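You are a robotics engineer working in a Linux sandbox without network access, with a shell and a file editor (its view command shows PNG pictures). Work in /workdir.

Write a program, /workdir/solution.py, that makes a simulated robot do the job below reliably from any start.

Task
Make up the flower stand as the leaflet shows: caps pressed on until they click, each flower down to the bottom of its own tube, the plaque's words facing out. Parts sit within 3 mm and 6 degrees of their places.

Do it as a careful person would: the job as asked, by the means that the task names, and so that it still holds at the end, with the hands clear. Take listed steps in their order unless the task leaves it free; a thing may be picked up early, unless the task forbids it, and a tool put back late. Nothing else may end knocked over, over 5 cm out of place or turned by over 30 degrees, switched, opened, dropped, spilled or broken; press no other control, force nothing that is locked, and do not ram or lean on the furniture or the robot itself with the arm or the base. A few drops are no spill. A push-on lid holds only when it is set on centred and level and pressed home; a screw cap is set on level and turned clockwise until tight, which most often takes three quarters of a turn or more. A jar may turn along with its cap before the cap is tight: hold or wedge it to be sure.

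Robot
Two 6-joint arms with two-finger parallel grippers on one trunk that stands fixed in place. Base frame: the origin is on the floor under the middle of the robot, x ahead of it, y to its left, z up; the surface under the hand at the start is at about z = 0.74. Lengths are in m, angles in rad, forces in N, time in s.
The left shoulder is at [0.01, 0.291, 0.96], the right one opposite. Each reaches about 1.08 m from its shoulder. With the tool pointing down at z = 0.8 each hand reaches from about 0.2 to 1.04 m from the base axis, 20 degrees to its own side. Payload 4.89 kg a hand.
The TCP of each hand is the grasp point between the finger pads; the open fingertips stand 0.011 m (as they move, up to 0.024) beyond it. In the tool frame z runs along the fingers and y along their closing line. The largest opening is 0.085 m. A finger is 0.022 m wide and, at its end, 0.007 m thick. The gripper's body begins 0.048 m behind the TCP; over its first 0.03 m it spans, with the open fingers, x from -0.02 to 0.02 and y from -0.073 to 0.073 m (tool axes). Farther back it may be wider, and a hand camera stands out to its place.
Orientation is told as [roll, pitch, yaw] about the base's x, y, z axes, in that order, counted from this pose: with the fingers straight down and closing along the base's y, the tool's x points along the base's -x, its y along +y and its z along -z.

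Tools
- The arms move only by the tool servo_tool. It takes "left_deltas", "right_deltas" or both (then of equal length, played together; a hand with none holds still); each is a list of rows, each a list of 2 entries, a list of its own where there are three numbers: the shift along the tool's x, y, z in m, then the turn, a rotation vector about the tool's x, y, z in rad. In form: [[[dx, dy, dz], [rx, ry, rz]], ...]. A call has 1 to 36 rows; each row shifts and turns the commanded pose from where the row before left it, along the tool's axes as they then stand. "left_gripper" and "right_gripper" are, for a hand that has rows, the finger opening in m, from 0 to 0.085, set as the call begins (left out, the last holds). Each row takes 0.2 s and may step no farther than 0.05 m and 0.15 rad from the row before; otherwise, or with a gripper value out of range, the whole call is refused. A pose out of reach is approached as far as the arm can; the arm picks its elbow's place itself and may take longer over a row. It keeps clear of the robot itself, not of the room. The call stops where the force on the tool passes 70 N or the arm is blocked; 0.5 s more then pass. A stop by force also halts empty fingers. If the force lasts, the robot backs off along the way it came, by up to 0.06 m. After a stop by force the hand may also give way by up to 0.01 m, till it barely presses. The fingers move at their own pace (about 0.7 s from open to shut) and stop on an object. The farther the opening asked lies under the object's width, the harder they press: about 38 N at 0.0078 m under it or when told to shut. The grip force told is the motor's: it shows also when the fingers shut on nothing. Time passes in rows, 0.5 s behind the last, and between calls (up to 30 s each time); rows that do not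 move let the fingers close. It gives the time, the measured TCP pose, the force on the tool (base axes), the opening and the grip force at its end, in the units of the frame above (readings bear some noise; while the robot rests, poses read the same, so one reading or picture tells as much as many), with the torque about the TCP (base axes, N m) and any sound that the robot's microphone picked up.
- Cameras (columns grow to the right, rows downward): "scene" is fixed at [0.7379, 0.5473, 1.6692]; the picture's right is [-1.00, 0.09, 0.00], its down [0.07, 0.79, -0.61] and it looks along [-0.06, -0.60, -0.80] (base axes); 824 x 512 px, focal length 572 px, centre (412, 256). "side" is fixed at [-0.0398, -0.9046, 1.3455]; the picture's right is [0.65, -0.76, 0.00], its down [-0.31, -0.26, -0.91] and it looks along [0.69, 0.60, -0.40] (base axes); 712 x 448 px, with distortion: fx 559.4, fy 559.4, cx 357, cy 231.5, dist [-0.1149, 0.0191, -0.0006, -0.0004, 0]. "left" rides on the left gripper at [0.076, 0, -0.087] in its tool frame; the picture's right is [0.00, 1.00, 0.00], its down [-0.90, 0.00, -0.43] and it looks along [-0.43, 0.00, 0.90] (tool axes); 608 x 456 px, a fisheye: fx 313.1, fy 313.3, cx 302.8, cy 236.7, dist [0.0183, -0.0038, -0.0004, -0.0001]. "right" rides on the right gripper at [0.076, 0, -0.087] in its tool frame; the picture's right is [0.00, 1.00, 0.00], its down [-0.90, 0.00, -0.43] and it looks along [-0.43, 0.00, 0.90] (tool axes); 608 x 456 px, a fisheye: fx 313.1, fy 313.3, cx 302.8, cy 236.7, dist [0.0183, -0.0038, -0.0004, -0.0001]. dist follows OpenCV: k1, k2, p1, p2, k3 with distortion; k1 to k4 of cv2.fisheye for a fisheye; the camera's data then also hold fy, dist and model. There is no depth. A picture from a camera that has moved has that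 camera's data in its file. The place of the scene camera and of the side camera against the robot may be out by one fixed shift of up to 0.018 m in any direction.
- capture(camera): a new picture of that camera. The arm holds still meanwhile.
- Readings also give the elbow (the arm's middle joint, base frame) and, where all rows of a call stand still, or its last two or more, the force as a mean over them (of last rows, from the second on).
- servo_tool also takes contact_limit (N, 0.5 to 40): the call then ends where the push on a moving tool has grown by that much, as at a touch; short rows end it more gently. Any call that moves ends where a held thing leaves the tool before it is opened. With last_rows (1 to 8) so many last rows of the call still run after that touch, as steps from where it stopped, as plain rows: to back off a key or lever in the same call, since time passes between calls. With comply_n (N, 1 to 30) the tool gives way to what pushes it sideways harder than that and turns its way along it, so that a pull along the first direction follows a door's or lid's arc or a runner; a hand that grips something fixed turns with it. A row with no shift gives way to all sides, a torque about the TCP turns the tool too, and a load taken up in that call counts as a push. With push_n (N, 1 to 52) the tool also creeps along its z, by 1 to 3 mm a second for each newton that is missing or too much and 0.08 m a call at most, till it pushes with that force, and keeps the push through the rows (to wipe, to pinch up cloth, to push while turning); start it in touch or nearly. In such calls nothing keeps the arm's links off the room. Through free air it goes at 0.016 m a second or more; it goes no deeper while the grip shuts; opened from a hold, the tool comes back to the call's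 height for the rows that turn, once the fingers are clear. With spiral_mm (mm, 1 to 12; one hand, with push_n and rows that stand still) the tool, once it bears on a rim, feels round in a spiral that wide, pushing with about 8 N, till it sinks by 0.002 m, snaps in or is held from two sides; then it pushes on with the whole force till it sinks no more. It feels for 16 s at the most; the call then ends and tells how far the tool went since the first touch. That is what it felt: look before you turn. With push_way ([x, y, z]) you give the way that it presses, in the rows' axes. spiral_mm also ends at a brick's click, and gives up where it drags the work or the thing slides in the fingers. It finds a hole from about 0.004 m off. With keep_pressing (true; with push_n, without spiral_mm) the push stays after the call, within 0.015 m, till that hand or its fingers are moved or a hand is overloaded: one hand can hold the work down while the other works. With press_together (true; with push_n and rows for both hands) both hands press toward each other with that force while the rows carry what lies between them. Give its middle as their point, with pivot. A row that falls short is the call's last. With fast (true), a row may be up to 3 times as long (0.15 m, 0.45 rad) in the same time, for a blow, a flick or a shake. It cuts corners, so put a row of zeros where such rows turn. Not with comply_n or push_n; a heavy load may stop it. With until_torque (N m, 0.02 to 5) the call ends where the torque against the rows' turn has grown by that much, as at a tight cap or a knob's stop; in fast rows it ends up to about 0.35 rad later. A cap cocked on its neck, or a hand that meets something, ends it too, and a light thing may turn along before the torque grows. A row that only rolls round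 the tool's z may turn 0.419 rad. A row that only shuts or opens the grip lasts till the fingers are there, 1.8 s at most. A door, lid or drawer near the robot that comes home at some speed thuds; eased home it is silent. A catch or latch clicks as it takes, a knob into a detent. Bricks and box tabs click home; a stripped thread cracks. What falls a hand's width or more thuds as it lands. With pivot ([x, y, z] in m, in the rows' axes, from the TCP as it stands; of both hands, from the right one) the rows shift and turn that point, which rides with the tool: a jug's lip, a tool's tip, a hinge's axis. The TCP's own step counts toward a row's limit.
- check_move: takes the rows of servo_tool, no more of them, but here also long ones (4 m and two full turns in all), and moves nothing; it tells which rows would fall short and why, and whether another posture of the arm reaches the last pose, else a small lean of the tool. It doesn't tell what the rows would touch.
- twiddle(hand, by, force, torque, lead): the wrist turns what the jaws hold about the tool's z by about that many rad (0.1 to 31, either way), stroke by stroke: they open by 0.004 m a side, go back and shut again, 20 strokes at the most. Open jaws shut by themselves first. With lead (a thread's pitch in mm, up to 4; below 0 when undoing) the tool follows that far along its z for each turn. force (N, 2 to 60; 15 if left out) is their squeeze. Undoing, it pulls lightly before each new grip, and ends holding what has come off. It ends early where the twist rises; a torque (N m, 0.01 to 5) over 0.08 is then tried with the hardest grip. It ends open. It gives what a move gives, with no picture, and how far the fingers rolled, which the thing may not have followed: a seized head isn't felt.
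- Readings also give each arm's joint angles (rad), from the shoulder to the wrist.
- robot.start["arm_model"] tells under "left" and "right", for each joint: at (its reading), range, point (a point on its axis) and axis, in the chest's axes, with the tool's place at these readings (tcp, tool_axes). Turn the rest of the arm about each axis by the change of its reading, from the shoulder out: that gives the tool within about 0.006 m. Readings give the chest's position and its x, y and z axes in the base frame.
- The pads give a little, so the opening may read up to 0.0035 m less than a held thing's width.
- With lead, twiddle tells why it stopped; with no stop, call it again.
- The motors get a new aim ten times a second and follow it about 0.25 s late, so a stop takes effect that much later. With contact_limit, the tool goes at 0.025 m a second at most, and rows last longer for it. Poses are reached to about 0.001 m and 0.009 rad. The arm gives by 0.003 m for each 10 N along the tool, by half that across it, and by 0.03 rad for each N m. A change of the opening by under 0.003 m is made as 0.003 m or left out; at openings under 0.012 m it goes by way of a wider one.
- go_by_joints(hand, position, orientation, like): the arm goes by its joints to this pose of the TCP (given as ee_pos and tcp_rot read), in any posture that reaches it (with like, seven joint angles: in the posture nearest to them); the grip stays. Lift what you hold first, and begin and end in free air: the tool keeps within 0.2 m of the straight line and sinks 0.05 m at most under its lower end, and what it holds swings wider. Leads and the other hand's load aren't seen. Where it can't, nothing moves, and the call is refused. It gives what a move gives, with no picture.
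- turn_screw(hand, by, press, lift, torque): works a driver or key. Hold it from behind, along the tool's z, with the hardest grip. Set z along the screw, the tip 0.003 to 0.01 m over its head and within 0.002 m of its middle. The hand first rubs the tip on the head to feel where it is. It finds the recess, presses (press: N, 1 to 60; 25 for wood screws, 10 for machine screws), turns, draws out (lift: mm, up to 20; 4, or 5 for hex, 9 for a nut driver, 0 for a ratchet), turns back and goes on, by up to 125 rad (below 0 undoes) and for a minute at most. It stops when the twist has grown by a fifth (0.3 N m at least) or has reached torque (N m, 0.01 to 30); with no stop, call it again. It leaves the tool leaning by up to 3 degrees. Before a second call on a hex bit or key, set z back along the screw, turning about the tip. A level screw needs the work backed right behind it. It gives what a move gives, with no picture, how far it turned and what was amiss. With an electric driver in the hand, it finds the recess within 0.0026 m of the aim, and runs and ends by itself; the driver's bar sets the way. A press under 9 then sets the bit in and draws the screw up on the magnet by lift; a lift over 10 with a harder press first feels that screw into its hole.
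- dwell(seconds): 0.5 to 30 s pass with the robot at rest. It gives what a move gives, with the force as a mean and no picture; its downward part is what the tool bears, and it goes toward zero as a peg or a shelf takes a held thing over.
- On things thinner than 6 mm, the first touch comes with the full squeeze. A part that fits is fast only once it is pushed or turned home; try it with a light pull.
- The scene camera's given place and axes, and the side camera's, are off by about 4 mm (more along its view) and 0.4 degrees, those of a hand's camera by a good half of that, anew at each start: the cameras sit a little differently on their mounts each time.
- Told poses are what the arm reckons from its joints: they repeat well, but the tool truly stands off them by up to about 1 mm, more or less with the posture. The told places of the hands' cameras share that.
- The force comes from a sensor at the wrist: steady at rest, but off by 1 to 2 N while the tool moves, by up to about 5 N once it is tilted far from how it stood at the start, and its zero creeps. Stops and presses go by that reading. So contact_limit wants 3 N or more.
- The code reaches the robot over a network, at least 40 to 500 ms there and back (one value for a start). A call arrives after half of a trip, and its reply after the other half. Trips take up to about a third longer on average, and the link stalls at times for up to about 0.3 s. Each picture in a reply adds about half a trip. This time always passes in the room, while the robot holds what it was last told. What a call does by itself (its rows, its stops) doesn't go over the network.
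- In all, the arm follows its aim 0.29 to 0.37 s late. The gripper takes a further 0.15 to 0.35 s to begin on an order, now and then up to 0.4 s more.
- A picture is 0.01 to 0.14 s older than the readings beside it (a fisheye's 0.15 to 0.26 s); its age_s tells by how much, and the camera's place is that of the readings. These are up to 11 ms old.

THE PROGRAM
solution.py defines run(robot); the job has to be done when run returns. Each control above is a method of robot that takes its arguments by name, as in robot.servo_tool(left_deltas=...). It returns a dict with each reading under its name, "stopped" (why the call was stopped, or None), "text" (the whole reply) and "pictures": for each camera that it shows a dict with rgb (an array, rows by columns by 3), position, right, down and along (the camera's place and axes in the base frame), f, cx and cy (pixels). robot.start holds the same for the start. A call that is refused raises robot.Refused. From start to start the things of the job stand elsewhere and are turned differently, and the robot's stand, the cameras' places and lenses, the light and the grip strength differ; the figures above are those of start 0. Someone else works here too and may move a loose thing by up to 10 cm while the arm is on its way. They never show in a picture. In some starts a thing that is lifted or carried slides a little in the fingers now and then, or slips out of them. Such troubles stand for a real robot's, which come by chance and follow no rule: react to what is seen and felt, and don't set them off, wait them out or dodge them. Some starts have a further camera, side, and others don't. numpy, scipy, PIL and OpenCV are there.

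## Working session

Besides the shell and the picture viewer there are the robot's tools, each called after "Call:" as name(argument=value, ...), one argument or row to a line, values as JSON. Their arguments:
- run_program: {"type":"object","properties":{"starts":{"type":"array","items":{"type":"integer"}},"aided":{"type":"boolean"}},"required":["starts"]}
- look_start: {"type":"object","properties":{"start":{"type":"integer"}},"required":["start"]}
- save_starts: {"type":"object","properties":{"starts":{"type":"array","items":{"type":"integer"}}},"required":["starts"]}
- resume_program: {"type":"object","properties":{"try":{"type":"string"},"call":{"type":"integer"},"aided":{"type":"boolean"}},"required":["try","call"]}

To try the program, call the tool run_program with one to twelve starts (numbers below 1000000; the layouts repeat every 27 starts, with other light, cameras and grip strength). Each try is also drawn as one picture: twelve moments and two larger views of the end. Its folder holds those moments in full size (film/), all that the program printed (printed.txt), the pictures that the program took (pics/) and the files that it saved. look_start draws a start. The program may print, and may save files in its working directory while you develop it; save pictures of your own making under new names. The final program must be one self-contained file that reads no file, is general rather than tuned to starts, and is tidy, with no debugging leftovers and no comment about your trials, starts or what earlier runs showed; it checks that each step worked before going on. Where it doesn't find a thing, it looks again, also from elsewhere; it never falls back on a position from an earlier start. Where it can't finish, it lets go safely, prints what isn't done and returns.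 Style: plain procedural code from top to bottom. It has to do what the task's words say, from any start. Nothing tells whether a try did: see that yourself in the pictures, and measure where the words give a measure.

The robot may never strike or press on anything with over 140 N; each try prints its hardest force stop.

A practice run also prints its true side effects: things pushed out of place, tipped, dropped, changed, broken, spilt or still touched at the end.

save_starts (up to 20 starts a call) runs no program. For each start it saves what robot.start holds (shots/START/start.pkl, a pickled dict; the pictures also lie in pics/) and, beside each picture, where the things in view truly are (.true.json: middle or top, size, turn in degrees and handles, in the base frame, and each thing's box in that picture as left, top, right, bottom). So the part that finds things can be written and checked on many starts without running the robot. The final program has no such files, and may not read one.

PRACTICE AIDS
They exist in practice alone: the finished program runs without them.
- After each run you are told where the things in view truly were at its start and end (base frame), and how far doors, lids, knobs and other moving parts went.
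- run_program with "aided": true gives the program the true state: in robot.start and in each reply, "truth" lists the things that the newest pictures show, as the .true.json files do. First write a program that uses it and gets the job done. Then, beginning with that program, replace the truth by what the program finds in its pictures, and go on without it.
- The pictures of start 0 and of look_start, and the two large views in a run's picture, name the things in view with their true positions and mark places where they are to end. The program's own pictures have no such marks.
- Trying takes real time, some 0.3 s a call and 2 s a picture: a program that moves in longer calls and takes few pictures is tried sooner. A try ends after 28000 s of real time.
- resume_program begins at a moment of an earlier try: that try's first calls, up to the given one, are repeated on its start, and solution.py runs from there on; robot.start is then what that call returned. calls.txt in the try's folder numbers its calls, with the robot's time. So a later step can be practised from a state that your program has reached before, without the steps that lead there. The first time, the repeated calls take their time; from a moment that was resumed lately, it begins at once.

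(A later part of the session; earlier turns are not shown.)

```bash
cd /workdir; cat dev/exp25.py; grep -v "  base \[" runs/052_start1/log.txt | sed 's/  */ /g' | cut -c1-130 | head -230; ls runs/052_start1 runs/052_start1/film
```

```text
_move, _lift = move, lift
_DROP = {}


def _fall(hand, path):
    kind = S['held'][hand]['kind']
    print('DROPPED', kind, _LOG['calls'], measured(hand)[:3, 3].round(3))
    del _DROP[kind]
    width = max(S['held'][hand]['width'], opening(hand))
    try:
        play({hand: (path + [path[-1]] * 3)[:3]}, {hand: min(WIDE, width + 0.008)})
    except Trouble:
        pass
    set_grip(hand, 0.0)
    raise Trouble('forced drop')


def move(hand, path):
    held = S['held'][hand]
    if held and held['kind'] in _DROP and len(path) > 3:
        k = min(len(path) - 1, int(_DROP[held['kind']] * len(path)))
        if k:
            play({hand: path[:k]})
        _fall(hand, path[k:])
    _move(hand, path)


def _run(robot):
    prepare(robot)
    dice = np.random.default_rng(int(np.asarray(robot.start['pictures']['left']['rgb']).sum()))
    for kind, chance in (('post', 0.5), ('plaque', 1.0), ('rail', 0.6), ('tube', 0.5), ('cap', 0.6)):
        if dice.uniform() < chance:
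            _DROP[kind] = max(0.0, dice.uniform(-0.3, 1.0))
    for slot in (0, 1, 2, 3, 5, 9):
        if not work_on(slot):
            print('Not done', slot)
            clear_hands()
            if slot != 2:
                break
    clear_hands()
    _print([l.split()[1] for l in _LOG['lines'] if l.startswith('DROPPED')])
0 base found 0.82
1 base found 0.93
2 in holder 0.73
3 missing []
4 base found 0.99
5 block 0.88
6 in holder 0.73
7 missing []
8 FILL 0 post call 40 t 83
9 look post [(0.82)] [ 0.7 11.9]
10 plan left 0.02 [0.694 0.451 0.807] 0 0.042 [0. 0. 1.]
11 there 84 0.87
12 grip 17.9 31.8
13 put 0 0
15 measure 0.9 [-0.1 -0.1 0.5] [ 4.5 -1.8 0.3]
17 measure 0.85 [-0. 0.2 -0. ] [ 1.5 0.7 -0.4]
18 lower True 0.8 [0.0, -0.1, 0.5] 17.9
20 seated [(0.83), (0.66), (0.46)] [0. 0.1 0.4] 0.3
21 FILL 1 post call 79 t 172
22 look post [(0.87)] [ 1.1 34.1]
23 plan right 0.02 [0.35 0.168 0.807] 1 0.042 [0. 0. 1.]
24 there 84 0.92
25 grip 17.9 32.2
26 put 0 0
28 measure 0.84 [ 0.3 -0.3 -0.3] [12.3 6.5 1. ]
30 measure 0.84 [-0. 0.4 -0.1] [ 1.5 -0.6 -0.2]
31 lower True 0.5 [0.3, -0.2, 0.8] 17.9
33 seated [(0.81), (0.61), (0.53)] [0.3 0.2 0.5] 0.1
34 FILL 2 plaque call 118 t 235
35 look plaque [(0.9)] [0.7 6.1]
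36 plan right 0.06 [ 0.594 -0.29 0.8 ] 1 0.027 [0. 0. 1.]
37 there 58 0.89
38 grip 2.8 26.2
39 put 0 0
40 DROPPED plaque 141 [ 0.594 -0.29 0.904]
41 TROUBLE forced drop
42 base found 0.96
43 block 0.96
44 in holder 0.29
45 fallen 0.98
46 missing []
47 FILL 2 plaque call 167 t 326
48 look plaque [(0.86)] [ 0.7 29.6]
49 plan right 0.88 [ 0.529 -0.31 0.756] 1 0.085 [0. 0. 1.]
50 there 84 0.9
51 grip 0.0 21.9
52 look plaque [(0.44)] [ 2.5 17. ]
53 plan right 1.18 [ 0.531 -0.311 0.757] 2 0.085 [0. 0. 1.]
54 there 84 0.52
55 grip 0.0 22.0
56 look plaque [(0.53)] [2. 6.7]
57 plan right 1.48 [ 0.533 -0.311 0.757] 2 0.085 [0. 0. 1.]
58 there 84 0.62
59 TROUBLE stopped in row 1 (right hand): the held thing left the tool
60 TROUBLE stopped in row 2 (right hand): the held thing left the tool
61 base found 0.96
62 block 0.96
63 in holder 0.29
64 fallen 0.98
65 missing []
66 FILL 2 plaque call 247 t 456
67 look plaque [(0.67)] [ 0.7 23.7]
68 plan right 1.32 [ 0.536 -0.33 0.756] 1 0.085 [0. 0. 1.]
69 there 84 0.93
70 grip 70.0 31.1
71 short 3.2 3 [0.7, -0.2, -0.5]
72 measure 0.73 [-0.4 0. 0.5] [63.6 0.3 -0.5]
73 words [0.1, -0.36, -0.32, 0.1]
74 offer [ 0.55 -0.1 0.86] [ 0.4 0.79 -0.45] [0.21 0.4 0.89]
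75 passed 3.1 [1.1, 3.4, -0.5] [0.3, -0.9, -0.6]
76 put 0 0
78 measure 0.9 [-1.6 -0.2 -3.9] [-1.6 16.1 -0. ]
80 measure 0.87 [0.1 0. 0.3] [ 1. -4.9 -0.3]
81 lower True 3.7 [-0.3, -0.4, 0.8] 2.8
82 lower True 3.6 [-0.2, -0.5, 0.9] 2.8
84 measure 0.7 [-0.1 -0.1 5.1] [ -3.1 -10.1 0. ]
86 measure 0.73 [ 0.1 0. -1.1] [1.7 2.9 1.2]
87 lower False -1.4 [-5.0, 1.7, 24.5] 2.8
89 seated [(0.57), (0.72), (0.78)] [ 0.3 1.4 14.9] 0.2
90 press 12 False -13.1
92 seated [(0.22), (0.18), (0.34)] [ 1. 2.1 11.2] 1.5
94 seated [(0.31), (0.27), (0.31)] [0.7 1. 0.6] 2.2
96 seated [(0.32), (0.17), (0.23)] [-1.3 0.2 -1.7] 1.3
97 TROUBLE the plaque does not sit in its place
98 base found 0.87
99 block 0.96
100 in holder 0.29
101 fallen 0.87
102 missing []
103 FILL 2 plaque call 372 t 719
104 short 3.1 9 [0.6, 1.0, 0.7]
105 look plaque [(0.77)] [ 1.3 41.1]
106 plan right 1.19 [ 0.617 -0.053 0.779] 2 0.085 [0. 0. 1.]
107 there 84 0.65
108 grip 70.0 31.0
109 measure 0.67 [ 0.3 -0.1 1.2] [-85.3 0.7 -4.1]
110 words [0.67, -0.1, -0.09, 0.47]
111 offer [ 0.55 -0.1 0.86] [ 0.4 0.79 -0.45] [0.21 0.4 0.89]
112 passed 3.1 [1.9, 6.1, -2.0] [-1.1, -3.2, 1.1]
113 put 0 0
115 measure 0.94 [ 0.6 0.1 -2.7] [-1.9 -0.2 -0.6]
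117 measure 0.89 [-0.1 -0.1 0.5] [-2.1 -7.2 -1.7]
118 lower True 1.0 [-0.2, -0.1, 0.7] 2.8
120 seated [(0.72), (0.64), (0.54)] [0.3 0.4 0.2] 0.2
121 FILL 3 rail call 429 t 829
122 look rail [(0.98)] [ 1.4 48.3]
123 plan left 0.04 [0.509 0.009 0.763] 0 0.072 [0. 0. 1.]
124 there 158 0.98
125 grip 47.9 31.8
126 put 0 0
127 DROPPED rail 450 [0.509 0.01 0.813]
128 TROUBLE forced drop
129 base found 0.96
130 block 0.95
131 missing []
132 FILL 3 rail call 476 t 896
133 look rail [(0.98)] [ 1. 28.8]
134 plan left 0.06 [0.509 0.01 0.764] 0 0.072 [0. 0. 1.]
135 there 158 0.98
136 grip 47.9 31.6
137 put 0 0
139 measure 0.85 [ 0.1 0.8 -6.3] [-1.1 2.5 -2. ]
141 measure 0.84 [-0.2 -0. -0.1] [ 0.7 -0.3 1.2]
142 lower True 0.8 [-0.4, -0.3, 0.5] 47.9
144 seated [(0.95), (0.84), (0.39)] [-0.1 0.2 0.8] 0.1
145 FILL 5 tube call 515 t 970
146 look tube [(0.82)] [0.7 5.6]
147 plan left 0.02 [0.745 0.383 0.863] 2 0.049 [0. 0. 1.]
148 there 76 0.9
149 grip 25.2 31.6
150 put 0 0
151 DROPPED tube 537 [0.636 0.009 0.994]
152 TROUBLE forced drop
153 base found 0.96
154 block 0.96
155 missing ['tube']
156 short 3.4 4 [-0.6, -0.4, 0.1]
157 short 3.7 13 [1.3, 0.9, 0.4]
158 base found 0.95
159 block 0.89
160 missing ['tube']
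161 FILL 5 tube call 619 t 1177
162 look tube [(0.8)] [ 1.1 16.7]
163 plan left 0.01 [0.755 0.203 0.863] 2 0.049 [0. 0. 1.]
164 there 76 0.88
165 grip 25.5 31.2
166 put 0 0
167 short 2.3 26 [2.5, 7.6, 1.6]
169 mate 0.16 [-0.0, 1.1]
170 measure 0.48 [-4.3 -0.4 0.7] [ 1.3 82.9 0. ]
172 mate 0.1 [-0.8, 0.4]
173 measure 0.56 [-5.8 0.2 -0.5] [ 1.7 142.7 -0.4]
174 TROUBLE the left hand met something
175 short 19.8 26 [-0.1, -0.1, -0.5]
176 base found 0.68
177 FILL 5 tube call 667 t 1267
178 put 13 0
179 short 3.1 6 [1.0, 1.8, -0.4]
181 mate 0.09 [-0.5, -1.2]
182 measure 0.66 [-3.9 1.1 0.5] [-0.2 60. 0. ]
184 mate 0.16 [-1.4, -0.2]
185 measure 0.74 [0.3 0.2 0.2] [-4.1 15.4 -0. ]
186 TROUBLE the left hand met something
187 put down [ 0.377 -0.078 0.854] 17
188 short 7.8 9 [-1.0, 0.6, 0.2]
189 short 3.1 3 [0.1, -0.2, -0.5]
190 short 3.2 9 [0.8, 0.7, -0.1]
191 base found 0.78
192 block 0.92
193 missing ['tube']
194 short 3.1 9 [1.5, 1.4, 0.5]
195 short 3.3 7 [0.1, 0.5, 0.6]
196 base found 0.85
197 block 0.88
198 missing ['tube']
199 FILL 5 tube call 769 t 1474
200 look tube [(0.82)] [0.7 7.5]
201 plan left 0.01 [0.752 0.262 0.863] 2 0.049 [0. 0. 1.]
202 there 76 0.88
203 grip 25.2 32.0
204 put 0 0
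206 mate 0.2 [-0.2, 0.0]
207 measure 0.7 [-1.2 0.6 2.4] [-0.1 19.3 0.1]
209 mate 0.18 [-0.7, -0.2]
210 measure 0.81 [-0.2 0.3 -1. ] [ -0.1 -15.6 -0.1]
211 TROUBLE the left hand met something
212 short 5.1 12 [0.3, -0.2, -0.4]
213 base found 0.62
214 FILL 5 tube call 813 t 1553
215 put 0 0
217 mate 0.09 [-0.5, 0.3]
218 measure 0.77 [ 4.1 -1.3 1. ] [ -4.1 -116.4 -0. ]
220 mate 0.06 [-0.7, -0.2]
221 measure 0.85 [ 0.8 0.2 -0.3] [ -2. -20.9 0. ]
222 TROUBLE the left hand met something
223 short 7.9 11 [0.3, -0.5, -0.4]
224 base found 0.67
225 FILL 5 tube call 842 t 1601
226 put 8 0
227 short 5.3 7 [-0.1, 0.7, 0.1]
228 short 5.1 6 [0.2, 0.6, -0.4]
230 mate 0.22 [-0.7, 1.4]
231 measure 0.89 [8.2 0.3 1.8] [ -1.7 -195.9 -0.7]
233 mate 0.25 [-1.4, 1.3]
234 measure 0.71 [-0.1 -0.2 -0.1] [ 0. 4.3 -0. ]
235 TROUBLE the left hand met something
236 put down [0.536 0.461 0.851] 19
237 short 9.7 5 [1.1, -0.1, -0.2]
238 base found 0.88
239 block 0.91
240 missing ['tube']
241 short 3.0 11 [1.3, 0.7, 0.8]
242 short 3.3 5 [-0.1, 0.6, 0.0]
243 base found 0.91
244 block 0.89
245 missing ['tube']
246 FILL 5 tube call 943 t 1806
247 look tube [(0.75)] [ 1.2 28.6]
248 plan left 0.0 [0.748 0.322 0.863] 3 0.049 [0. 0. 1.]
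249 there 76 0.91
250 grip 25.2 31.5
251 put 0 0
253 mate 0.08 [-0.4, 0.4]
254 measure 0.83 [-1.8 0.2 1.3] [-2.6 19.7 -0. ]
256 mate 0.1 [-0.6, 0.0]
257 measure 0.82 [-0.1 0.2 -0.3] [-0.4 1.9 -0. ]
258 TROUBLE the left hand met something
259 Not done 5
260 put down [0.651 0.49 0.854] 1
261 short 9.3 15 [0.4, 0.3, 0.4]
runs/052_start1:
calls.txt
film
film.png
log.pkl
log.txt
pics
printed.txt
solution.py

runs/052_start1/film:
00_0s.png
01_54s.png
02_131s.png
03_209s.png
04_305s.png
05_446s.png
06_636s.png
07_875s.png
08_1142s.png
09_1410s.png
10_1656s.png
11_1894s.png
```

View /workdir/runs/052_start1/film.png

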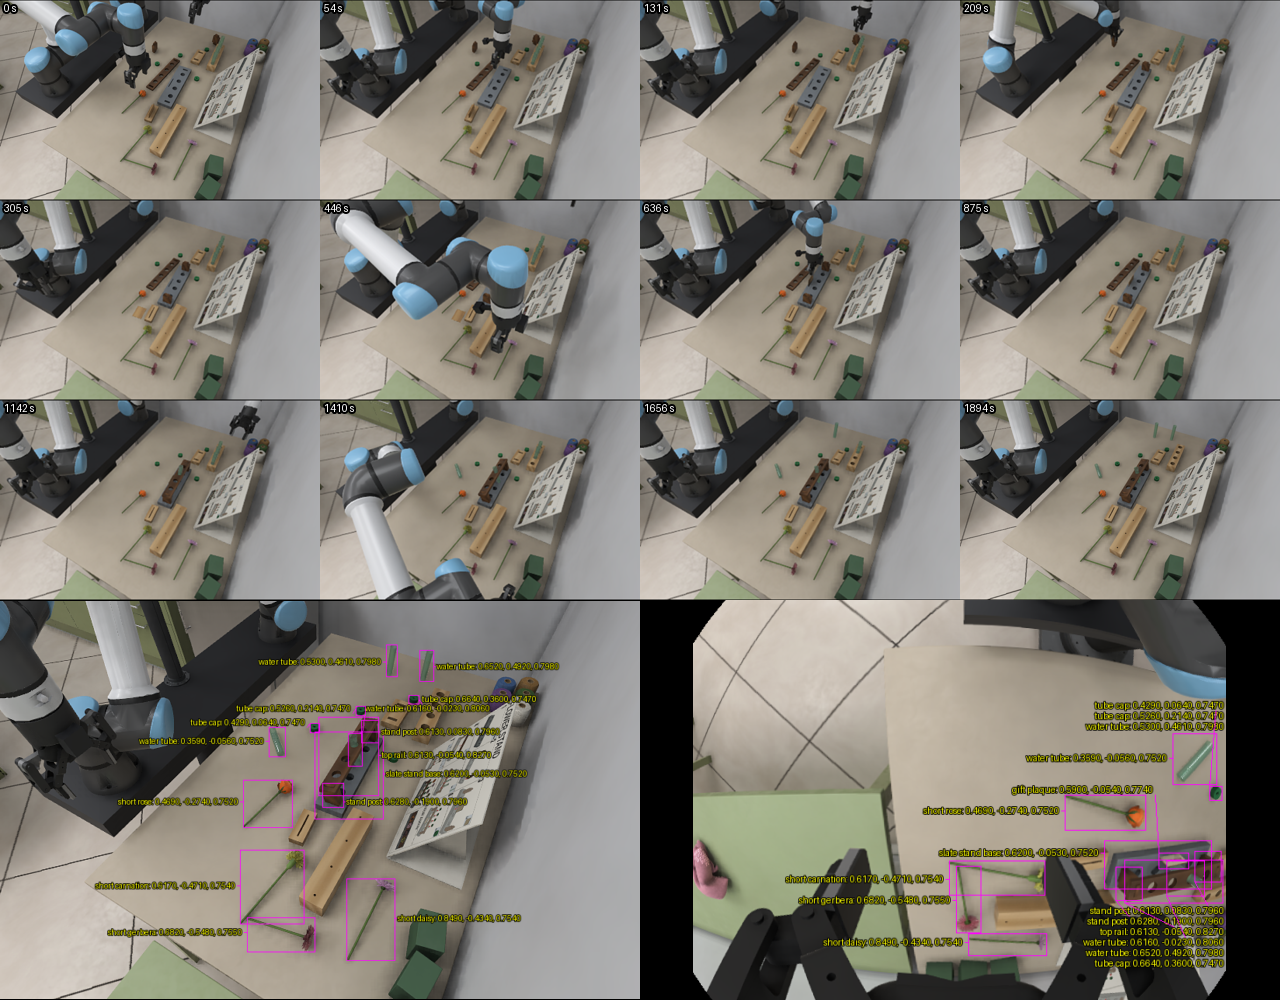

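```bash
cd /workdir; cat dev/off.py; cat dev/debug.py; sed -n 1,400p src/c_camera.py
```

```text
import sys,glob,pickle,time,json; sys.path.insert(0,'/workdir'); sys.path.insert(0,'/workdir/dev')
for _f in sorted(glob.glob('/workdir/src/*.py')): exec(compile(open(_f).read(),_f,'exec'),globals())
from truth import truth
from mont import mont
np.set_printoptions(suppress=True,precision=2,linewidth=200)
def told(c):
    return frame(c['position'],c['along'],c['down'])
def reset():
    S.clear(); S['mount']={h:np.eye(4) for h in HANDS}; S['tints']={h:[] for h in HANDS}; S['scenery']={}
def logviews(run):
    reset(); LOG,tr=pickle.load(open(run+'/log.pkl','rb'))
    f=[x for x in sorted(glob.glob(run+'/pics/*.png')) if '/000' not in x]; V=[]
    off={h:np.mean([l['tcp'][:3,3]-(told(l['cam'])@inv(MOUNT))[:3,3] for l in LOG if l['hand']==h],0) for h in HANDS}
    for l,x in zip(LOG,f):
        l['cam']['rgb']=cv2.imread(x)[:,:,::-1].copy(); T=shift(*off[l['hand']])@told(l['cam'])@inv(MOUNT)
        v=make_view(l['hand'],l['cam'],T,[(T,hand_boxes(0.085)[:-1])]); v['tag']=l['tag']; V.append(v)
    return V
def fileview(x,w=0.085):
    c=json.load(open(x[:-4]+'.json')); c['rgb']=cv2.imread(x)[:,:,::-1].copy(); T=told(c)@inv(MOUNT)
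    return make_view('left' if 'left' in x else 'right',c,T,[(T,hand_boxes(w)[:-1])])
PAL={'grey':(170,150,150),'table':(200,200,200),'paper':(255,255,255),'slate':(200,120,60),'warm':(60,180,230),'walnut':(20,50,110),'glass':(200,255,150),'rubber':(0,160,0),'stem':(0,255,0),'rose':(0,100,255),'daisy':(255,0,200),'gerbera':(120,0,255),'carnation':(0,220,180)}
def labels(v):
    im=np.zeros_like(v['rgb']); im[colour_mask(v,'usable')>0]=(90,90,90)
    for n,c in PAL.items(): im[colour_mask(v,n)>0]=c
    return im
def bgr(v): return np.ascontiguousarray(v['rgb'][:,:,::-1])
def overlay(v,items,zoom=3,size=160,centre=None,solids=()):
    im=cv2.resize((255*(bgr(v)/255.)**0.75).astype(np.uint8),None,fx=zoom,fy=zoom,interpolation=cv2.INTER_CUBIC)
    for kind,T in items:
        r=find_edges(v,SHAPES[kind],T,1.5,False,solids)
        if not len(r): continue
        for p,ok in zip(project(v,r[:,:3]),np.abs(r[:,6])<r[:,7]): cv2.circle(im,tuple(((p+.5)*zoom-.5).round().astype(int).tolist()),1,(0,255,255) if ok else (0,0,255),-1)
    if size is None: return im
    c=project(v,np.array(items[0][1][:3,3] if centre is None else centre,float))*zoom
    return cv2.getRectSubPix(im,(int(size*zoom),int(size*zoom)),tuple(map(float,c)))
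class Run:
    def __init__(s,run):
        s.run=(glob.glob('/workdir/runs/'+run) or sorted(glob.glob('/workdir/runs/'+run+'*')))[0]; s.log=pickle.load(open(s.run+'/log.pkl','rb')); s.cache={}
        s.files=sorted([x for x in glob.glob(s.run+'/pics/*.png') if not x.split('/')[-1].startswith('000_')],key=lambda x:int(x.split('/')[-1].split('_')[0])); reset(); S['mount']=s.log['state']['mount']
    def view(s,i,tool=None):
        if i not in s.cache:
            l=s.log['views'][i]; S['tints'][l['hand']]=list(l['tints'])
            s.cache[i]=make_view(l['hand'],dict(l['cam'],rgb=cv2.imread(s.files[i])[:,:,::-1].copy()),l['tool'],l['solids']); s.cache[i]['id']=i
        return s.cache[i] if tool is None else dict(s.cache[i],tool=tool)
    def fits(s,line,kind=None): return [f for f in s.log['fits'] if f['line']==line and kind in(None,f['kind'])]
    def views(s,f): S['mount']=dict(f['mount']); return [s.view(*a) for a in f['views']]
    def show(s,f,zoom=2,size=240,key='T',centre=None):
        return [overlay(v,[(f['kind'],f[key])],zoom,size,centre,f['solids']) for v in s.views(f)]
    def state(s,call=None):
        d=s.log['state'] if call is None else s.log['snaps'][call]; S.update(d); S['tried']=[]; S['blind']=[]; n=np.prod(CELLS); S['empty']=np.unpackbits(d['empty'])[:n].reshape(CELLS)>0; S['seen']=np.unpackbits(d['seen'])[:n].reshape(CELLS)*2; gather_obstacles()
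def moves(R,a,b):
    for m in R.log['moves']:
        if a<=m['line']<=b:
            S['reading']=m['r']
            for h in HANDS:
                if m['rows'][h]:
                    M=measured(h); D=inv(m['aim'][h])@M
                    print(m['call'],'L%d'%m['line'],h[0],m['rows'][h],M[:3,3].round(4)*1e3,'miss',((M-m['aim'][h])[:3,3]*1e3).round(1),(rotvec(D)*1e3).round(),'F',reading(h,'force'),'w%.1f'%(opening(h)*1e3),m['opts'] or '',(m['r']['stopped'] or '')[:150])


# ---- development only
import pickle, traceback, copy, builtins, glob as _glob, time as _time
_LOG = dict(views=[], fits=[], lines=[], snaps={}, calls=0)
_make_view, _fit, _run, _print, _fill, _prepare = make_view, fit, run, builtins.print, fill, prepare
_RESUME = None
def print(*a):
    _LOG['lines'].append(' '.join(str(x) for x in a).replace('np.float64', ''))
def make_view(hand, picture, tool, solids):
    v = _make_view(hand, picture, tool, solids); v['id'] = len(_LOG['views'])
    _LOG['views'].append(dict(hand=hand, cam={k: x for k, x in picture.items() if k != 'rgb'}, tool=tool, solids=solids, tints=copy.deepcopy(S['tints'][hand][:12]), line=len(_LOG['lines'])))
    return v
def fit(kind, guess, views, sigma, rough=(), fine=(3, 2, 1.5), solids=()):
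    T, s = _fit(kind, guess, views, sigma, rough, fine, solids)
    _LOG['fits'].append(dict(kind=kind, guess=guess, T=T, support=s, views=[(v['id'], v['tool']) for v in views], sigma=sigma, rough=rough, fine=fine, solids=solids, mount=dict(S['mount']), line=len(_LOG['lines'])))
    return T, s
def _snap():
    d = {k: v for k, v in S.items() if k not in ('robot', 'obstacles', 'votes', 'empty', 'seen', 'reading', 'views', 'dbg', 'scenery')}
    d = copy.deepcopy(d); d['reading'] = {k: v for k, v in S['reading'].items() if k != 'pictures'}
    d['empty'] = np.packbits(S['empty']); d['seen'] = np.packbits(S['seen'] > 1)
    return d
def fill(slot, *a):
    n = _LOG['calls']; _LOG['snaps'][n] = _snap()
    print('FILL', slot, SLOTS[slot][0], 'call', n, 't', round(S['reading']['time']))
    return _fill(slot, *a)
class _Counted:
    def __init__(s, robot): s.r = robot; s.start = robot.start; s.Refused = robot.Refused
    def __getattr__(s, name):
        def call(**k):
            _LOG['calls'] += 1
            r = getattr(s.r, name)(**k)
            if name == 'servo_tool':
                _LOG.setdefault('moves', []).append(dict(call=_LOG['calls'], line=len(_LOG['lines']), rows={h: len(k.get(h + '_deltas', [])) for h in HANDS}, opts={a: b for a, b in k.items() if 'deltas' not in a}, aim=dict(S['aim']), r={a: b for a, b in r.items() if a != 'pictures'}))
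            return r
        return call
def prepare(robot):
    if not _RESUME:
        return _prepare(robot)
    d = pickle.load(open('/workdir/runs/' + _RESUME[0] + '/log.pkl', 'rb'))['snaps'][_RESUME[1]]
    S.update(d); n = np.prod(CELLS); _LOG['calls'] = _RESUME[1]
    S['scenery'] = pickle.load(open('/workdir/runs/' + _RESUME[0] + '/log.pkl', 'rb')).get('scenery', {})
    S.update(robot=robot, views=[], empty=np.unpackbits(d['empty'])[:n].reshape(CELLS) > 0, seen=np.unpackbits(d['seen'])[:n].reshape(CELLS) * 2, votes={c: np.zeros(CELLS, np.uint8) for c in VOTED})
    gather_obstacles()
def run(robot):
    try:
        _run(_Counted(robot))
    except Exception:
        print('CRASH', traceback.format_exc()[-900:])
    _LOG['state'] = _snap() if 'empty' in S else None
    _LOG['scenery'] = S.get('scenery', {})
    pickle.dump(_LOG, open('log.pkl', 'wb'))
    open('log.txt', 'w').write('\n'.join('%d %s' % x for x in enumerate(_LOG['lines'])) + '\n')
    _print('placed', sum(t['slot'] is not None for t in S['things']), 'cpu', round(_time.process_time()), 'MB', __import__('resource').getrusage(0).ru_maxrss // 1024, '|', ' | '.join(l[:200] for l in _LOG['lines'] if l.startswith(('TROUBLE', 'CRASH', 'Not ', 'no click')))[:700])


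# ------------------------------------------------------------------ pictures

MOUNT = frame((0.0757, 0, -0.0875), (-0.43, 0, 0.9028), -EX)

# Colours by their difference from the table's: hue in degrees, strength, and the log of brightness.
COLOURS = {'table': ((-181, 181), (0.0, 0.06), (-1.2, 9)),
           'paper': ((-155, -100), (0.045, 0.115), (-0.05, 9)),
           'slate': ((-150, -108), (0.145, 0.28), (-2.5, 0.2)),
           'grey': ((-165, -95), (0.0, 0.28), (-1.2, 9)),
           'walnut': ((-20, 54), (0.07, 0.55), (-2.2, -0.2)),
           'warm': ((35, 80), (0.06, 0.55), (-0.9, 9)),
           'glass': ((72, 165), (0.06, 0.33), (-0.7, 0.3)),
           'rubber': ((145, 170), (0.55, 9), (-2.2, 9)),
           'stem': ((104, 134), (0.17, 0.9), (-1.6, 0.1)),
           'rose': ((30, 62), (0.55, 9), (-2.2, 9)),
           'daisy': ((-64, -40), (0.18, 0.58), (-2.2, 9)),
           'gerbera': ((-34, 2), (0.25, 9), (-2.2, 9)),
           'carnation': ((84, 103), (0.35, 9), (-2.2, 9)),
           'ink': ((-50, 5), (0.055, 0.2), (-0.45, 9)),
           'usable': ((-181, 181), (0.0, 99), (-99, 99))}
BIT = {name: 1 << k for k, name in enumerate(COLOURS)}


def camera_pose(view):
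    return view['tool'] @ S['mount'][view['hand']] @ MOUNT


def project(view, points):
    """Pixels of base-frame points in a fisheye view."""
    x, y, z = np.moveaxis(apply(inv(camera_pose(view)).astype(points.dtype), points), -1, 0)
    f, fy, cx, cy, k = view['lens']
    r = np.sqrt(x * x + y * y) + 1e-9
    t = np.arctan2(r, z)
    q = np.minimum(t * t, 2.5)
    s = t * (1 + q * (k[0] + q * (k[1] + q * (k[2] + q * k[3])))) / r
    return np.stack([cx + f * x * s, cy + fy * y * s], -1)


def sample(image, uv, smooth=True):
    """The image's values at pixels; zero outside."""
    flat = uv.reshape(-1, 2).astype(np.float32)
    grid = np.pad(flat, ((0, 512 - len(flat) % 512), (0, 0))).reshape(-1, 512, 2)
    out = cv2.remap(image, grid, None, cv2.INTER_LINEAR if smooth else cv2.INTER_NEAREST)
    return out.reshape((-1,) + image.shape[2:])[:len(flat)].reshape(uv.shape[:-1] + image.shape[2:])


def light_at(view, uv):
    """The light at pixels, as a share of the table's."""
    return sample(view['light'], uv) * np.float32(1 / 2000)


def shows(view, colour, points):
    return sample(view['colours'], project(view, points), False) & BIT[colour] > 0


def coarse_rays(view):
    """The directions of every fourth pixel in the base frame, and their angles off the camera's axis."""
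    f, fy, cx, cy, k = view['lens']
    rows, columns = view['rgb'].shape[:2]
    x, y = np.meshgrid((np.arange(1.5, columns, 4) - cx) / f, (np.arange(1.5, rows, 4) - cy) / fy)
    r = t = np.hypot(x, y) + 1e-9
    for _ in range(4):
        t = r / np.polyval([*k[::-1], 1], t * t)
    return np.stack([x / r * np.sin(t), y / r * np.sin(t), np.cos(t)], -1) @ camera_pose(view)[:3, :3].T, t


def table_colour(view, logs, on_table):
    """The log colour of the table in this view: the commonest colour there, near what it was before."""
    values = logs[on_table]
    tint = values[:, [0, 2]] - values[:, [1]]
    known = S['tints'][view['hand']]
    centre = np.median(known, 0) if known else np.median(values, 0)
    for radius in (0.04, 0.025):
        near = norm(tint - (centre[[0, 2]] - centre[1])) < radius
        if near.sum() < 300:
            return centre
        centre = np.median(values[near], 0)
    known.append(centre)
    return centre


def make_view(hand, picture, tool, solids):
    """A picture with its pose and each pixel's colours. The solids are the robot's parts that may hide things."""
    rgb = np.asarray(picture['rgb'])
    view = dict(hand=hand, tool=tool, rgb=rgb,
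                lens=(picture['f'], picture['fy'], picture['cx'], picture['cy'], [float(k) for k in picture['dist']]))
    rays, off_axis = coarse_rays(view)
    eye = camera_pose(view)[:3, 3]
    covered = hidden(eye, eye + rays.reshape(-1, 3), solids).reshape(off_axis.shape)
    free = cv2.erode(np.uint8(~covered & (off_axis < 1.08)), np.ones((3, 3))) > 0
    logs = np.log(cv2.GaussianBlur(rgb.astype(np.float32), (0, 0), 0.7) + 2)
    floor = eye + rays * ((TABLE - eye[2]) / np.minimum(rays[..., 2:], -1e-3))
    on_table = free & (np.abs(floor[..., 0] - 0.6) < 0.3) & (np.abs(floor[..., 1]) < 0.6)
    view['table'] = table_colour(view, logs[2::4, 2::4], on_table)
    view['light'] = np.uint16(np.minimum(2000 * (rgb / np.exp(view['table'])) ** 2.2, 65535))
    red, green, blue = np.moveaxis(logs - view['table'].astype(np.float32), -1, 0)
    measures = np.degrees(np.arctan2(green - blue, red - green)), np.hypot(green - blue, red - green), green
    view['colours'] = np.zeros(rgb.shape[:2], np.uint16)
    for name, bounds in COLOURS.items():
        inside = np.logical_and.reduce([(m >= low) & (m < high) for m, (low, high) in zip(measures, bounds)])
        view['colours'] |= inside * np.uint16(BIT[name])
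    view['colours'] *= cv2.resize(np.uint8(free), rgb.shape[1::-1], interpolation=cv2.INTER_NEAREST)
    return view


def colour_mask(view, colour):
    return np.uint8(view['colours'] & BIT[colour] > 0)


# ------------------------------------------------------------------ fitting a shape to pictures

def outline(model, eye, with_holes):
    """The edges that show from an eye point, all in the part's frame, and which of them bound the part."""
    edges, holes = model['edges'], model['holes']
    rows = [edges, holes[(np.sum(holes[:, 6:9] * unit(eye - holes[:, :3]), 1) > 0.2) & with_holes]]
    if model['barrel']:
        radius, low, high = model['barrel']
        towards = unit(eye * (1, 1, 0))
        lean = min(radius / (norm(eye[:2]) + 1e-9), 1.0)
        for s in (-1, 1):
            n = lean * towards + s * math.sqrt(1 - lean * lean) * np.cross(UP, towards)
            rows.append(line_edges(radius * n + low * UP, radius * n + high * UP, unit(n + towards), unit(n - towards), 0.004))
    rows = np.vstack(rows)
    sight = unit(eye - rows[:, :3])
    first, second = np.sum(rows[:, 6:9] * sight, 1) > 0, np.sum(rows[:, 9:] * sight, 1) > 0
    keep = (first | second) & (norm(np.cross(rows[:, 3:6], sight)) > 0.25)
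    if not model['barrel']:
        keep &= ~hidden(eye, rows[:, :3], [(np.eye(4), model['boxes'] + [[2e-4], [-2e-4]])])
    return rows[keep], (first != second)[keep]


def find_edges(view, model, T, reach, by_colour, solids):
    """Looks across each edge of the posed model for the picture's edge.

    Gives rows of: the model's point, the way across, the offset found along it, a pixel's size there (zero if
    no edge was found) and whether the edge bounds the part.
    """
    eye = camera_pose(view)[:3, 3]
    if model is SHAPES['tube'] and abs(unit(eye - T[:3, 3]) @ T[:3, 2]) < 0.7:
        model = SHAPES['tint']
    rows, bounding = outline(model, apply(inv(T), eye), not by_colour)
    points, along, outward = apply(T, rows[:, :3]), rows[:, 3:6] @ T[:3, :3].T, (rows[:, 6:9] + rows[:, 9:]) @ T[:3, :3].T
    uv = project(view, points)
    keep = (sample(colour_mask(view, 'usable'), uv, False) > 0) & ~hidden(eye, points, solids) & (bounding | (not by_colour))
    keep &= (uv.min(1) > reach + 3) & ((view['rgb'].shape[1::-1] - uv).min(1) > reach + 3)
    tinted = (rows[:, 2] < 0.055) & (model is SHAPES['tint'])
    keep &= bounding | ~tinted
    points, along, outward, uv, bounding, tinted = (a[keep] for a in (points, along, outward, uv, bounding, tinted))
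    if not len(points):
        return np.zeros((0, 9))
    across = unit(np.cross(along, points - eye))
    across *= np.where(np.sum(across * outward, 1) < 0, -1, 1)[:, None]
    step = project(view, points + 1e-4 * across) - uv
    pixel = 1e-4 / norm(step)
    s = np.arange(-reach - 2, reach + 2.1, 1 / 3)
    spots = (uv[:, None, None] + s[:, None, None] * unit(step)[:, None, None]
             + np.array([-1.2, 0, 1.2])[:, None] * unit(project(view, points + 1e-4 * along) - uv)[:, None, None])
    if by_colour:
        profile = sample(colour_mask(view, model['colour']) * 255, spots).mean(2) / 255
        slope, least = -3 * ndimage.gaussian_filter1d(profile, 4, axis=1, order=1), 0.15
    else:
        light = light_at(view, spots).mean(2)
        profile = light / (2.2 * (light.mean((1, 2), keepdims=True) + 0.01) ** 0.55)
        profile = profile @ np.array([[1 / 3, 2, 0], [1 / 3, -2, -2], [1 / 3, 0, 2]])
        slope, least = 3 * norm(ndimage.gaussian_filter1d(profile, 2.5, axis=1, order=1)), 0.018
        green = np.log(light[tinted] + 0.01) @ (-0.5, 1, -0.5)  # from the side, glass shows by its tint alone
        slope[tinted] = -1.5 * ndimage.gaussian_filter1d(green, 3.5, axis=1, order=1)
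    left, middle, right, s = slope[:, 4:-6], slope[:, 5:-5], slope[:, 6:-4], s[5:-5]
    peaks = (middle > least) & (middle >= left) & (middle > right) & (middle > 0.3 * middle.max(1, keepdims=True))
    best = np.argmax(peaks * np.sqrt(np.abs(middle)) * np.exp(-(s / reach) ** 2), 1)
    left, middle, right, found = (a[np.arange(len(best)), best] for a in (left, middle, right, peaks))
    offset = s[best] + (left - right) / np.minimum(left - 2 * middle + right, -1e-9) / 6
    return np.column_stack([points, across, offset * found * pixel, pixel * found, bounding])


def lever(T, rows):
    """How the edges move across themselves as the pose T shifts and turns along its own axes."""
    across = rows[:, 3:6] @ T[:3, :3]
    return np.hstack([across, np.cross(apply(inv(T), rows[:, :3]), across)])


def solve(J, rows, drift, sigma, reach):
    """The step that best explains the edges' offsets, heeding outliers little and the guess by its sigma."""
    found = rows[:, 7] > 0
    J, offsets = J[found] / rows[found, 7:8], rows[found, 6] / rows[found, 7]
    step, sigma = np.zeros(len(sigma)), np.asarray(sigma)
    for scale in np.geomspace(reach, reach / 4, 6):
        weight = 1 / (1 + ((offsets - J @ step) / scale) ** 2) ** 2 / max(1.0, reach / 3) ** 2
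        step = np.linalg.solve(J.T @ (J * weight[:, None]) + np.diag(sigma ** -2.0), J.T @ (weight * offsets) - drift / sigma ** 2)
    return step


def fit(kind, guess, views, sigma, rough=(), fine=(3, 2, 1.5), solids=()):
    """Fits a part's pose to the views, first by its colour and then by the pictures' edges.

    Gives the pose and the share of the part's outline that the pictures bear out.
    """
    model, T = SHAPES[kind], guess
    for by_colour, reach in [(True, r) for r in rough] + [(False, r) for r in fine]:
        rows = np.vstack([find_edges(view, model, T, reach, by_colour, solids) for view in views])
        drift = inv(guess) @ T
        T = T @ small(solve(lever(T, rows), rows, np.r_[drift[:3, 3], rotvec(drift)], sigma, reach))
    met = np.abs(rows[:, 6]) < 0.7 * reach * rows[:, 7]
    support = met[rows[:, 8] > 0].sum() / (rows[:, 8].sum() + 5)
    if kind in ('base', 'rail', 'tube'):  # only ends and holes tell where a long part is along its length
        crosswise = met[np.abs(apply(inv(T), rows[:, :3])[:, 2]) > 0.055 if kind == 'tube' else np.abs(rows[:, 3:6] @ T[:3, 0]) > 0.7]
        support = (support + (crosswise.sum() + 5 * support) / (len(crosswise) + 5)) / 2
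    return T, support


def calibrate(views, base):
    """Finds how the cameras sit on the hands from views of the base, and the base's pose with it."""
    base = at_height(base, TABLE + 0.024)
    sigma = np.r_[[0.05, 0.05, 0.0002, 0.001, 0.001, 0.5], np.tile([0.002] * 3 + [0.004] * 3 + [0.001] * 3, 2)]
    total, slack = np.zeros(len(sigma)), {hand: np.zeros(3) for hand in HANDS}
    for reach in (8, 6, 4, 3, 2, 1.5):
        J, found = [], []
        for view in views:
            rows = find_edges(view, SHAPES['base'], shift(*slack[view['hand']]) @ base, reach, False, ())
            first = 6 + 9 * HANDS.index(view['hand'])
            J.append(np.zeros((len(rows), len(sigma))))
            J[-1][:, :6] = lever(base, rows)
            J[-1][:, first:first + 9] = np.hstack([-lever(view['tool'] @ S['mount'][view['hand']] @ MOUNT, rows), rows[:, 3:6]])
            found.append(rows)
        step = solve(np.vstack(J), np.vstack(found), total, sigma, reach)
        total += step
        base = base @ small(step[:6])
        for hand, change in zip(HANDS, step[6:].reshape(2, 9)):
            S['mount'][hand] = S['mount'][hand] @ MOUNT @ small(change[:6]) @ inv(MOUNT)
            slack[hand] += change[6:]
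    return base
```

```bash
cd /workdir; grep -v "  base \[" runs/052_start13/log.txt | sed 's/  */ /g' | cut -c1-130 | sed -n '/FILL 3/,$p' | head -90; echo; grep -v "  base \[" runs/052_start12/log.txt | sed 's/  */ /g' | cut -c1-130 | grep -B6 -A1 "left the tool" | head -90
```

```text
61 FILL 3 rail call 210 t 387
62 look rail [(0.99)] [0.7 3.5]
63 plan right 0.03 [0.431 0.028 0.763] 0 0.072 [0. 0. 1.]
64 there 176 0.98
65 grip 48.0 37.5
66 put 0 0
67 DROPPED rail 232 [0.635 0.054 0.929]
68 TROUBLE forced drop
69 base found 0.69
70 block 0.9
71 missing []
72 FILL 3 rail call 258 t 452
74 seated [(0.15), (0.33), (0.43)] [ 0.9 -0.4 11.2] 1.9
76 seated [(0.13), (0.26), (0.36)] [ 0.6 -1.2 12.5] 2.9
78 seated [(0.15), (0.2), (0.29)] [-2.5 -1. 10.6] 2.2
80 seated [(0.31), (0.84), (0.35)] [-2.8 0.2 10.2] 10.1
81 press 12 False -17.4
82 press 12 False -13.2
83 look rail [(0.94)] [ 0.7 45.8]
84 plan right 0.09 [0.629 0.053 0.848] 13 0.072 [0. 0. 1.]
85 there 174 0.97
86 grip 48.0 37.5
87 put 0 0
89 measure 0.85 [ 0.7 0.3 -0. ] [-4.6 0.4 -8.1]
91 measure 0.85 [-0.1 -0.2 0.1] [-2. 1. 1.2]
92 lower False -2.6 [0.4, 0.9, 3.0] 48.0
94 seated [(0.19), (0.19), (0.14)] [ 0.7 -0.2 -0.8] 0.7
96 seated [(0.25), (0.14), (0.15)] [ 0. -0.5 -0.4] 0.9
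98 seated [(0.28), (0.19), (0.14)] [-0.5 -0. -1.5] 1.2
100 seated [(0.25), (0.2), (0.14)] [-0.6 -0. -1.4] 1.1
101 TROUBLE the rail does not sit in its place
102 base found 0.66
103 block 0.89
104 missing ['rail']
105 short 3.4 6 [0.2, -0.4, -0.7]
106 base found 0.59
107 block 0.85
108 missing ['rail']
109 FILL 3 rail call 429 t 783
110 TROUBLE no loose rail was found
111 short 3.6 7 [-0.1, -0.6, 0.0]
112 base found 0.66
113 block 0.89
114 missing []
115 FILL 3 rail call 450 t 819
116 short 3.3 4 [-0.8, -0.3, 0.1]
118 seated [(0.21), (0.12), (0.07)] [ 0.1 -0.1 -1.1] 0.4
120 seated [(0.21), (0.13), (0.18)] [ 0.8 1.5 -0.8] 1.3
122 seated [(0.26), (0.17), (0.19)] [-0.9 -0.4 -0.5] 2.0
124 seated [(0.22), (0.21), (0.21)] [-1. -1.5 1.2] 2.2
125 look rail [(0.87)] [ 1. 14.]
126 plan right 0.27 [0.635 0.055 0.821] 2 0.072 [0. 0. 1.]
127 there 170 0.98
128 grip 48.0 37.1
129 put 10 0
131 measure 0.81 [ 0.2 -0.1 -0.1] [-1.6 1.6 0.2]
133 measure 0.87 [-0.1 0.3 0.3] [ 0.5 -1.2 -0.1]
134 lower True -0.2 [0.4, 0.7, -1.1] 48.0
136 seated [(0.2), (0.18), (0.16)] [ 0.1 -0.5 -0.4] 0.8
138 seated [(0.18), (0.1), (0.1)] [-1.3 -0.9 0.4] 0.8
140 seated [(0.17), (0.12), (0.1)] [ 0.5 -0.9 -0.4] 0.3
142 seated [(0.25), (0.18), (0.21)] [-0.9 -0.1 -0.5] 1.9
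143 TROUBLE the rail does not sit in its place
144 short 4.1 8 [-0.4, -0.9, 0.1]
145 base found 0.65
146 block 0.89
147 missing ['rail']
148 base found 0.58
149 block 0.84
150 missing ['rail']
151 FILL 3 rail call 612 t 1148
152 TROUBLE no loose rail was found
153 base found 0.66
154 block 0.88
155 missing ['rail']
156 short 4.6 5 [-0.1, -1.0, 0.0]
157 base found 0.6
158 block 0.84
159 missing ['rail']
160 FILL 3 rail call 689 t 1327
161 TROUBLE no loose rail was found
162 base found 0.65
163 block 0.89
164 missing []
165 FILL 3 rail call 709 t 1360
167 seated [(0.18), (0.15), (0.1)] [-0.1 0.3 -0.9] 0.2
169 seated [(0.24), (0.11), (0.18)] [-0.5 0.7 -0.4] 2.7
171 seated [(0.24), (0.13), (0.15)] [-1.1 0.3 -0.1] 1.5
173 seated [(0.2), (0.18), (0.19)] [-1.1 -1.2 1.3] 1.3
174 look rail [(0.95)] [1.2 6.2]

67 there 84 0.51
68 grip 0.0 20.5
69 look plaque [(0.92)] [ 3.7 16.2]
70 plan right 1.21 [ 0.623 -0.356 0.756] 0 0.085 [0. 0. 1.]
71 there 84 0.89
72 grip 70.1 31.0
73 TROUBLE stopped in row 10 (right hand): the held thing left the tool
74 base found 0.99
--
83 grip 70.1 30.5
84 measure 0.68 [0.1 0.8 0.6] [18.5 1.1 -0.4]
85 words [0.06, -0.38, -0.35, 0.14]
86 offer [0.45 0. 0.86] [ 0.68 0.57 -0.45] [-0.35 -0.29 -0.89]
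87 passed 2.9 [4.6, 2.7, 0.4] [-3.5, -3.2, 2.0]
88 put 0 0
89 TROUBLE stopped in row 5 (left hand): the held thing left the tool
90 base found 1.0
--
97 plan left 0.91 [ 0.47 -0.021 0.756] 1 0.085 [0. 0. 1.]
98 there 84 0.93
99 grip 3.1 4.9
100 look plaque [(0.92)] [1.2 8.8]
101 plan left 0.91 [ 0.469 -0.02 0.757] 1 0.085 [0. 0. 1.]
102 there 84 0.93
103 TROUBLE stopped in row 1 (left hand): the held thing left the tool
104 TROUBLE stopped in row 2 (left hand): the held thing left the tool
105 base found 0.99
--
112 plan left 0.91 [ 0.463 -0.016 0.756] 2 0.085 [0. 0. 1.]
113 there 84 0.9
114 grip 70.1 30.7
115 measure 0.94 [ 0.3 -0.7 0.1] [26.2 1. 2.9]
116 words [0.0, -0.39, -0.37, 0.09]
117 offer [0.45 0. 0.86] [ 0.68 -0.57 -0.45] [-0.35 0.29 -0.89]
118 TROUBLE stopped in row 3 (left hand): the held thing left the tool
119 short 3.9 4 [0.9, 0.3, -0.1]
```

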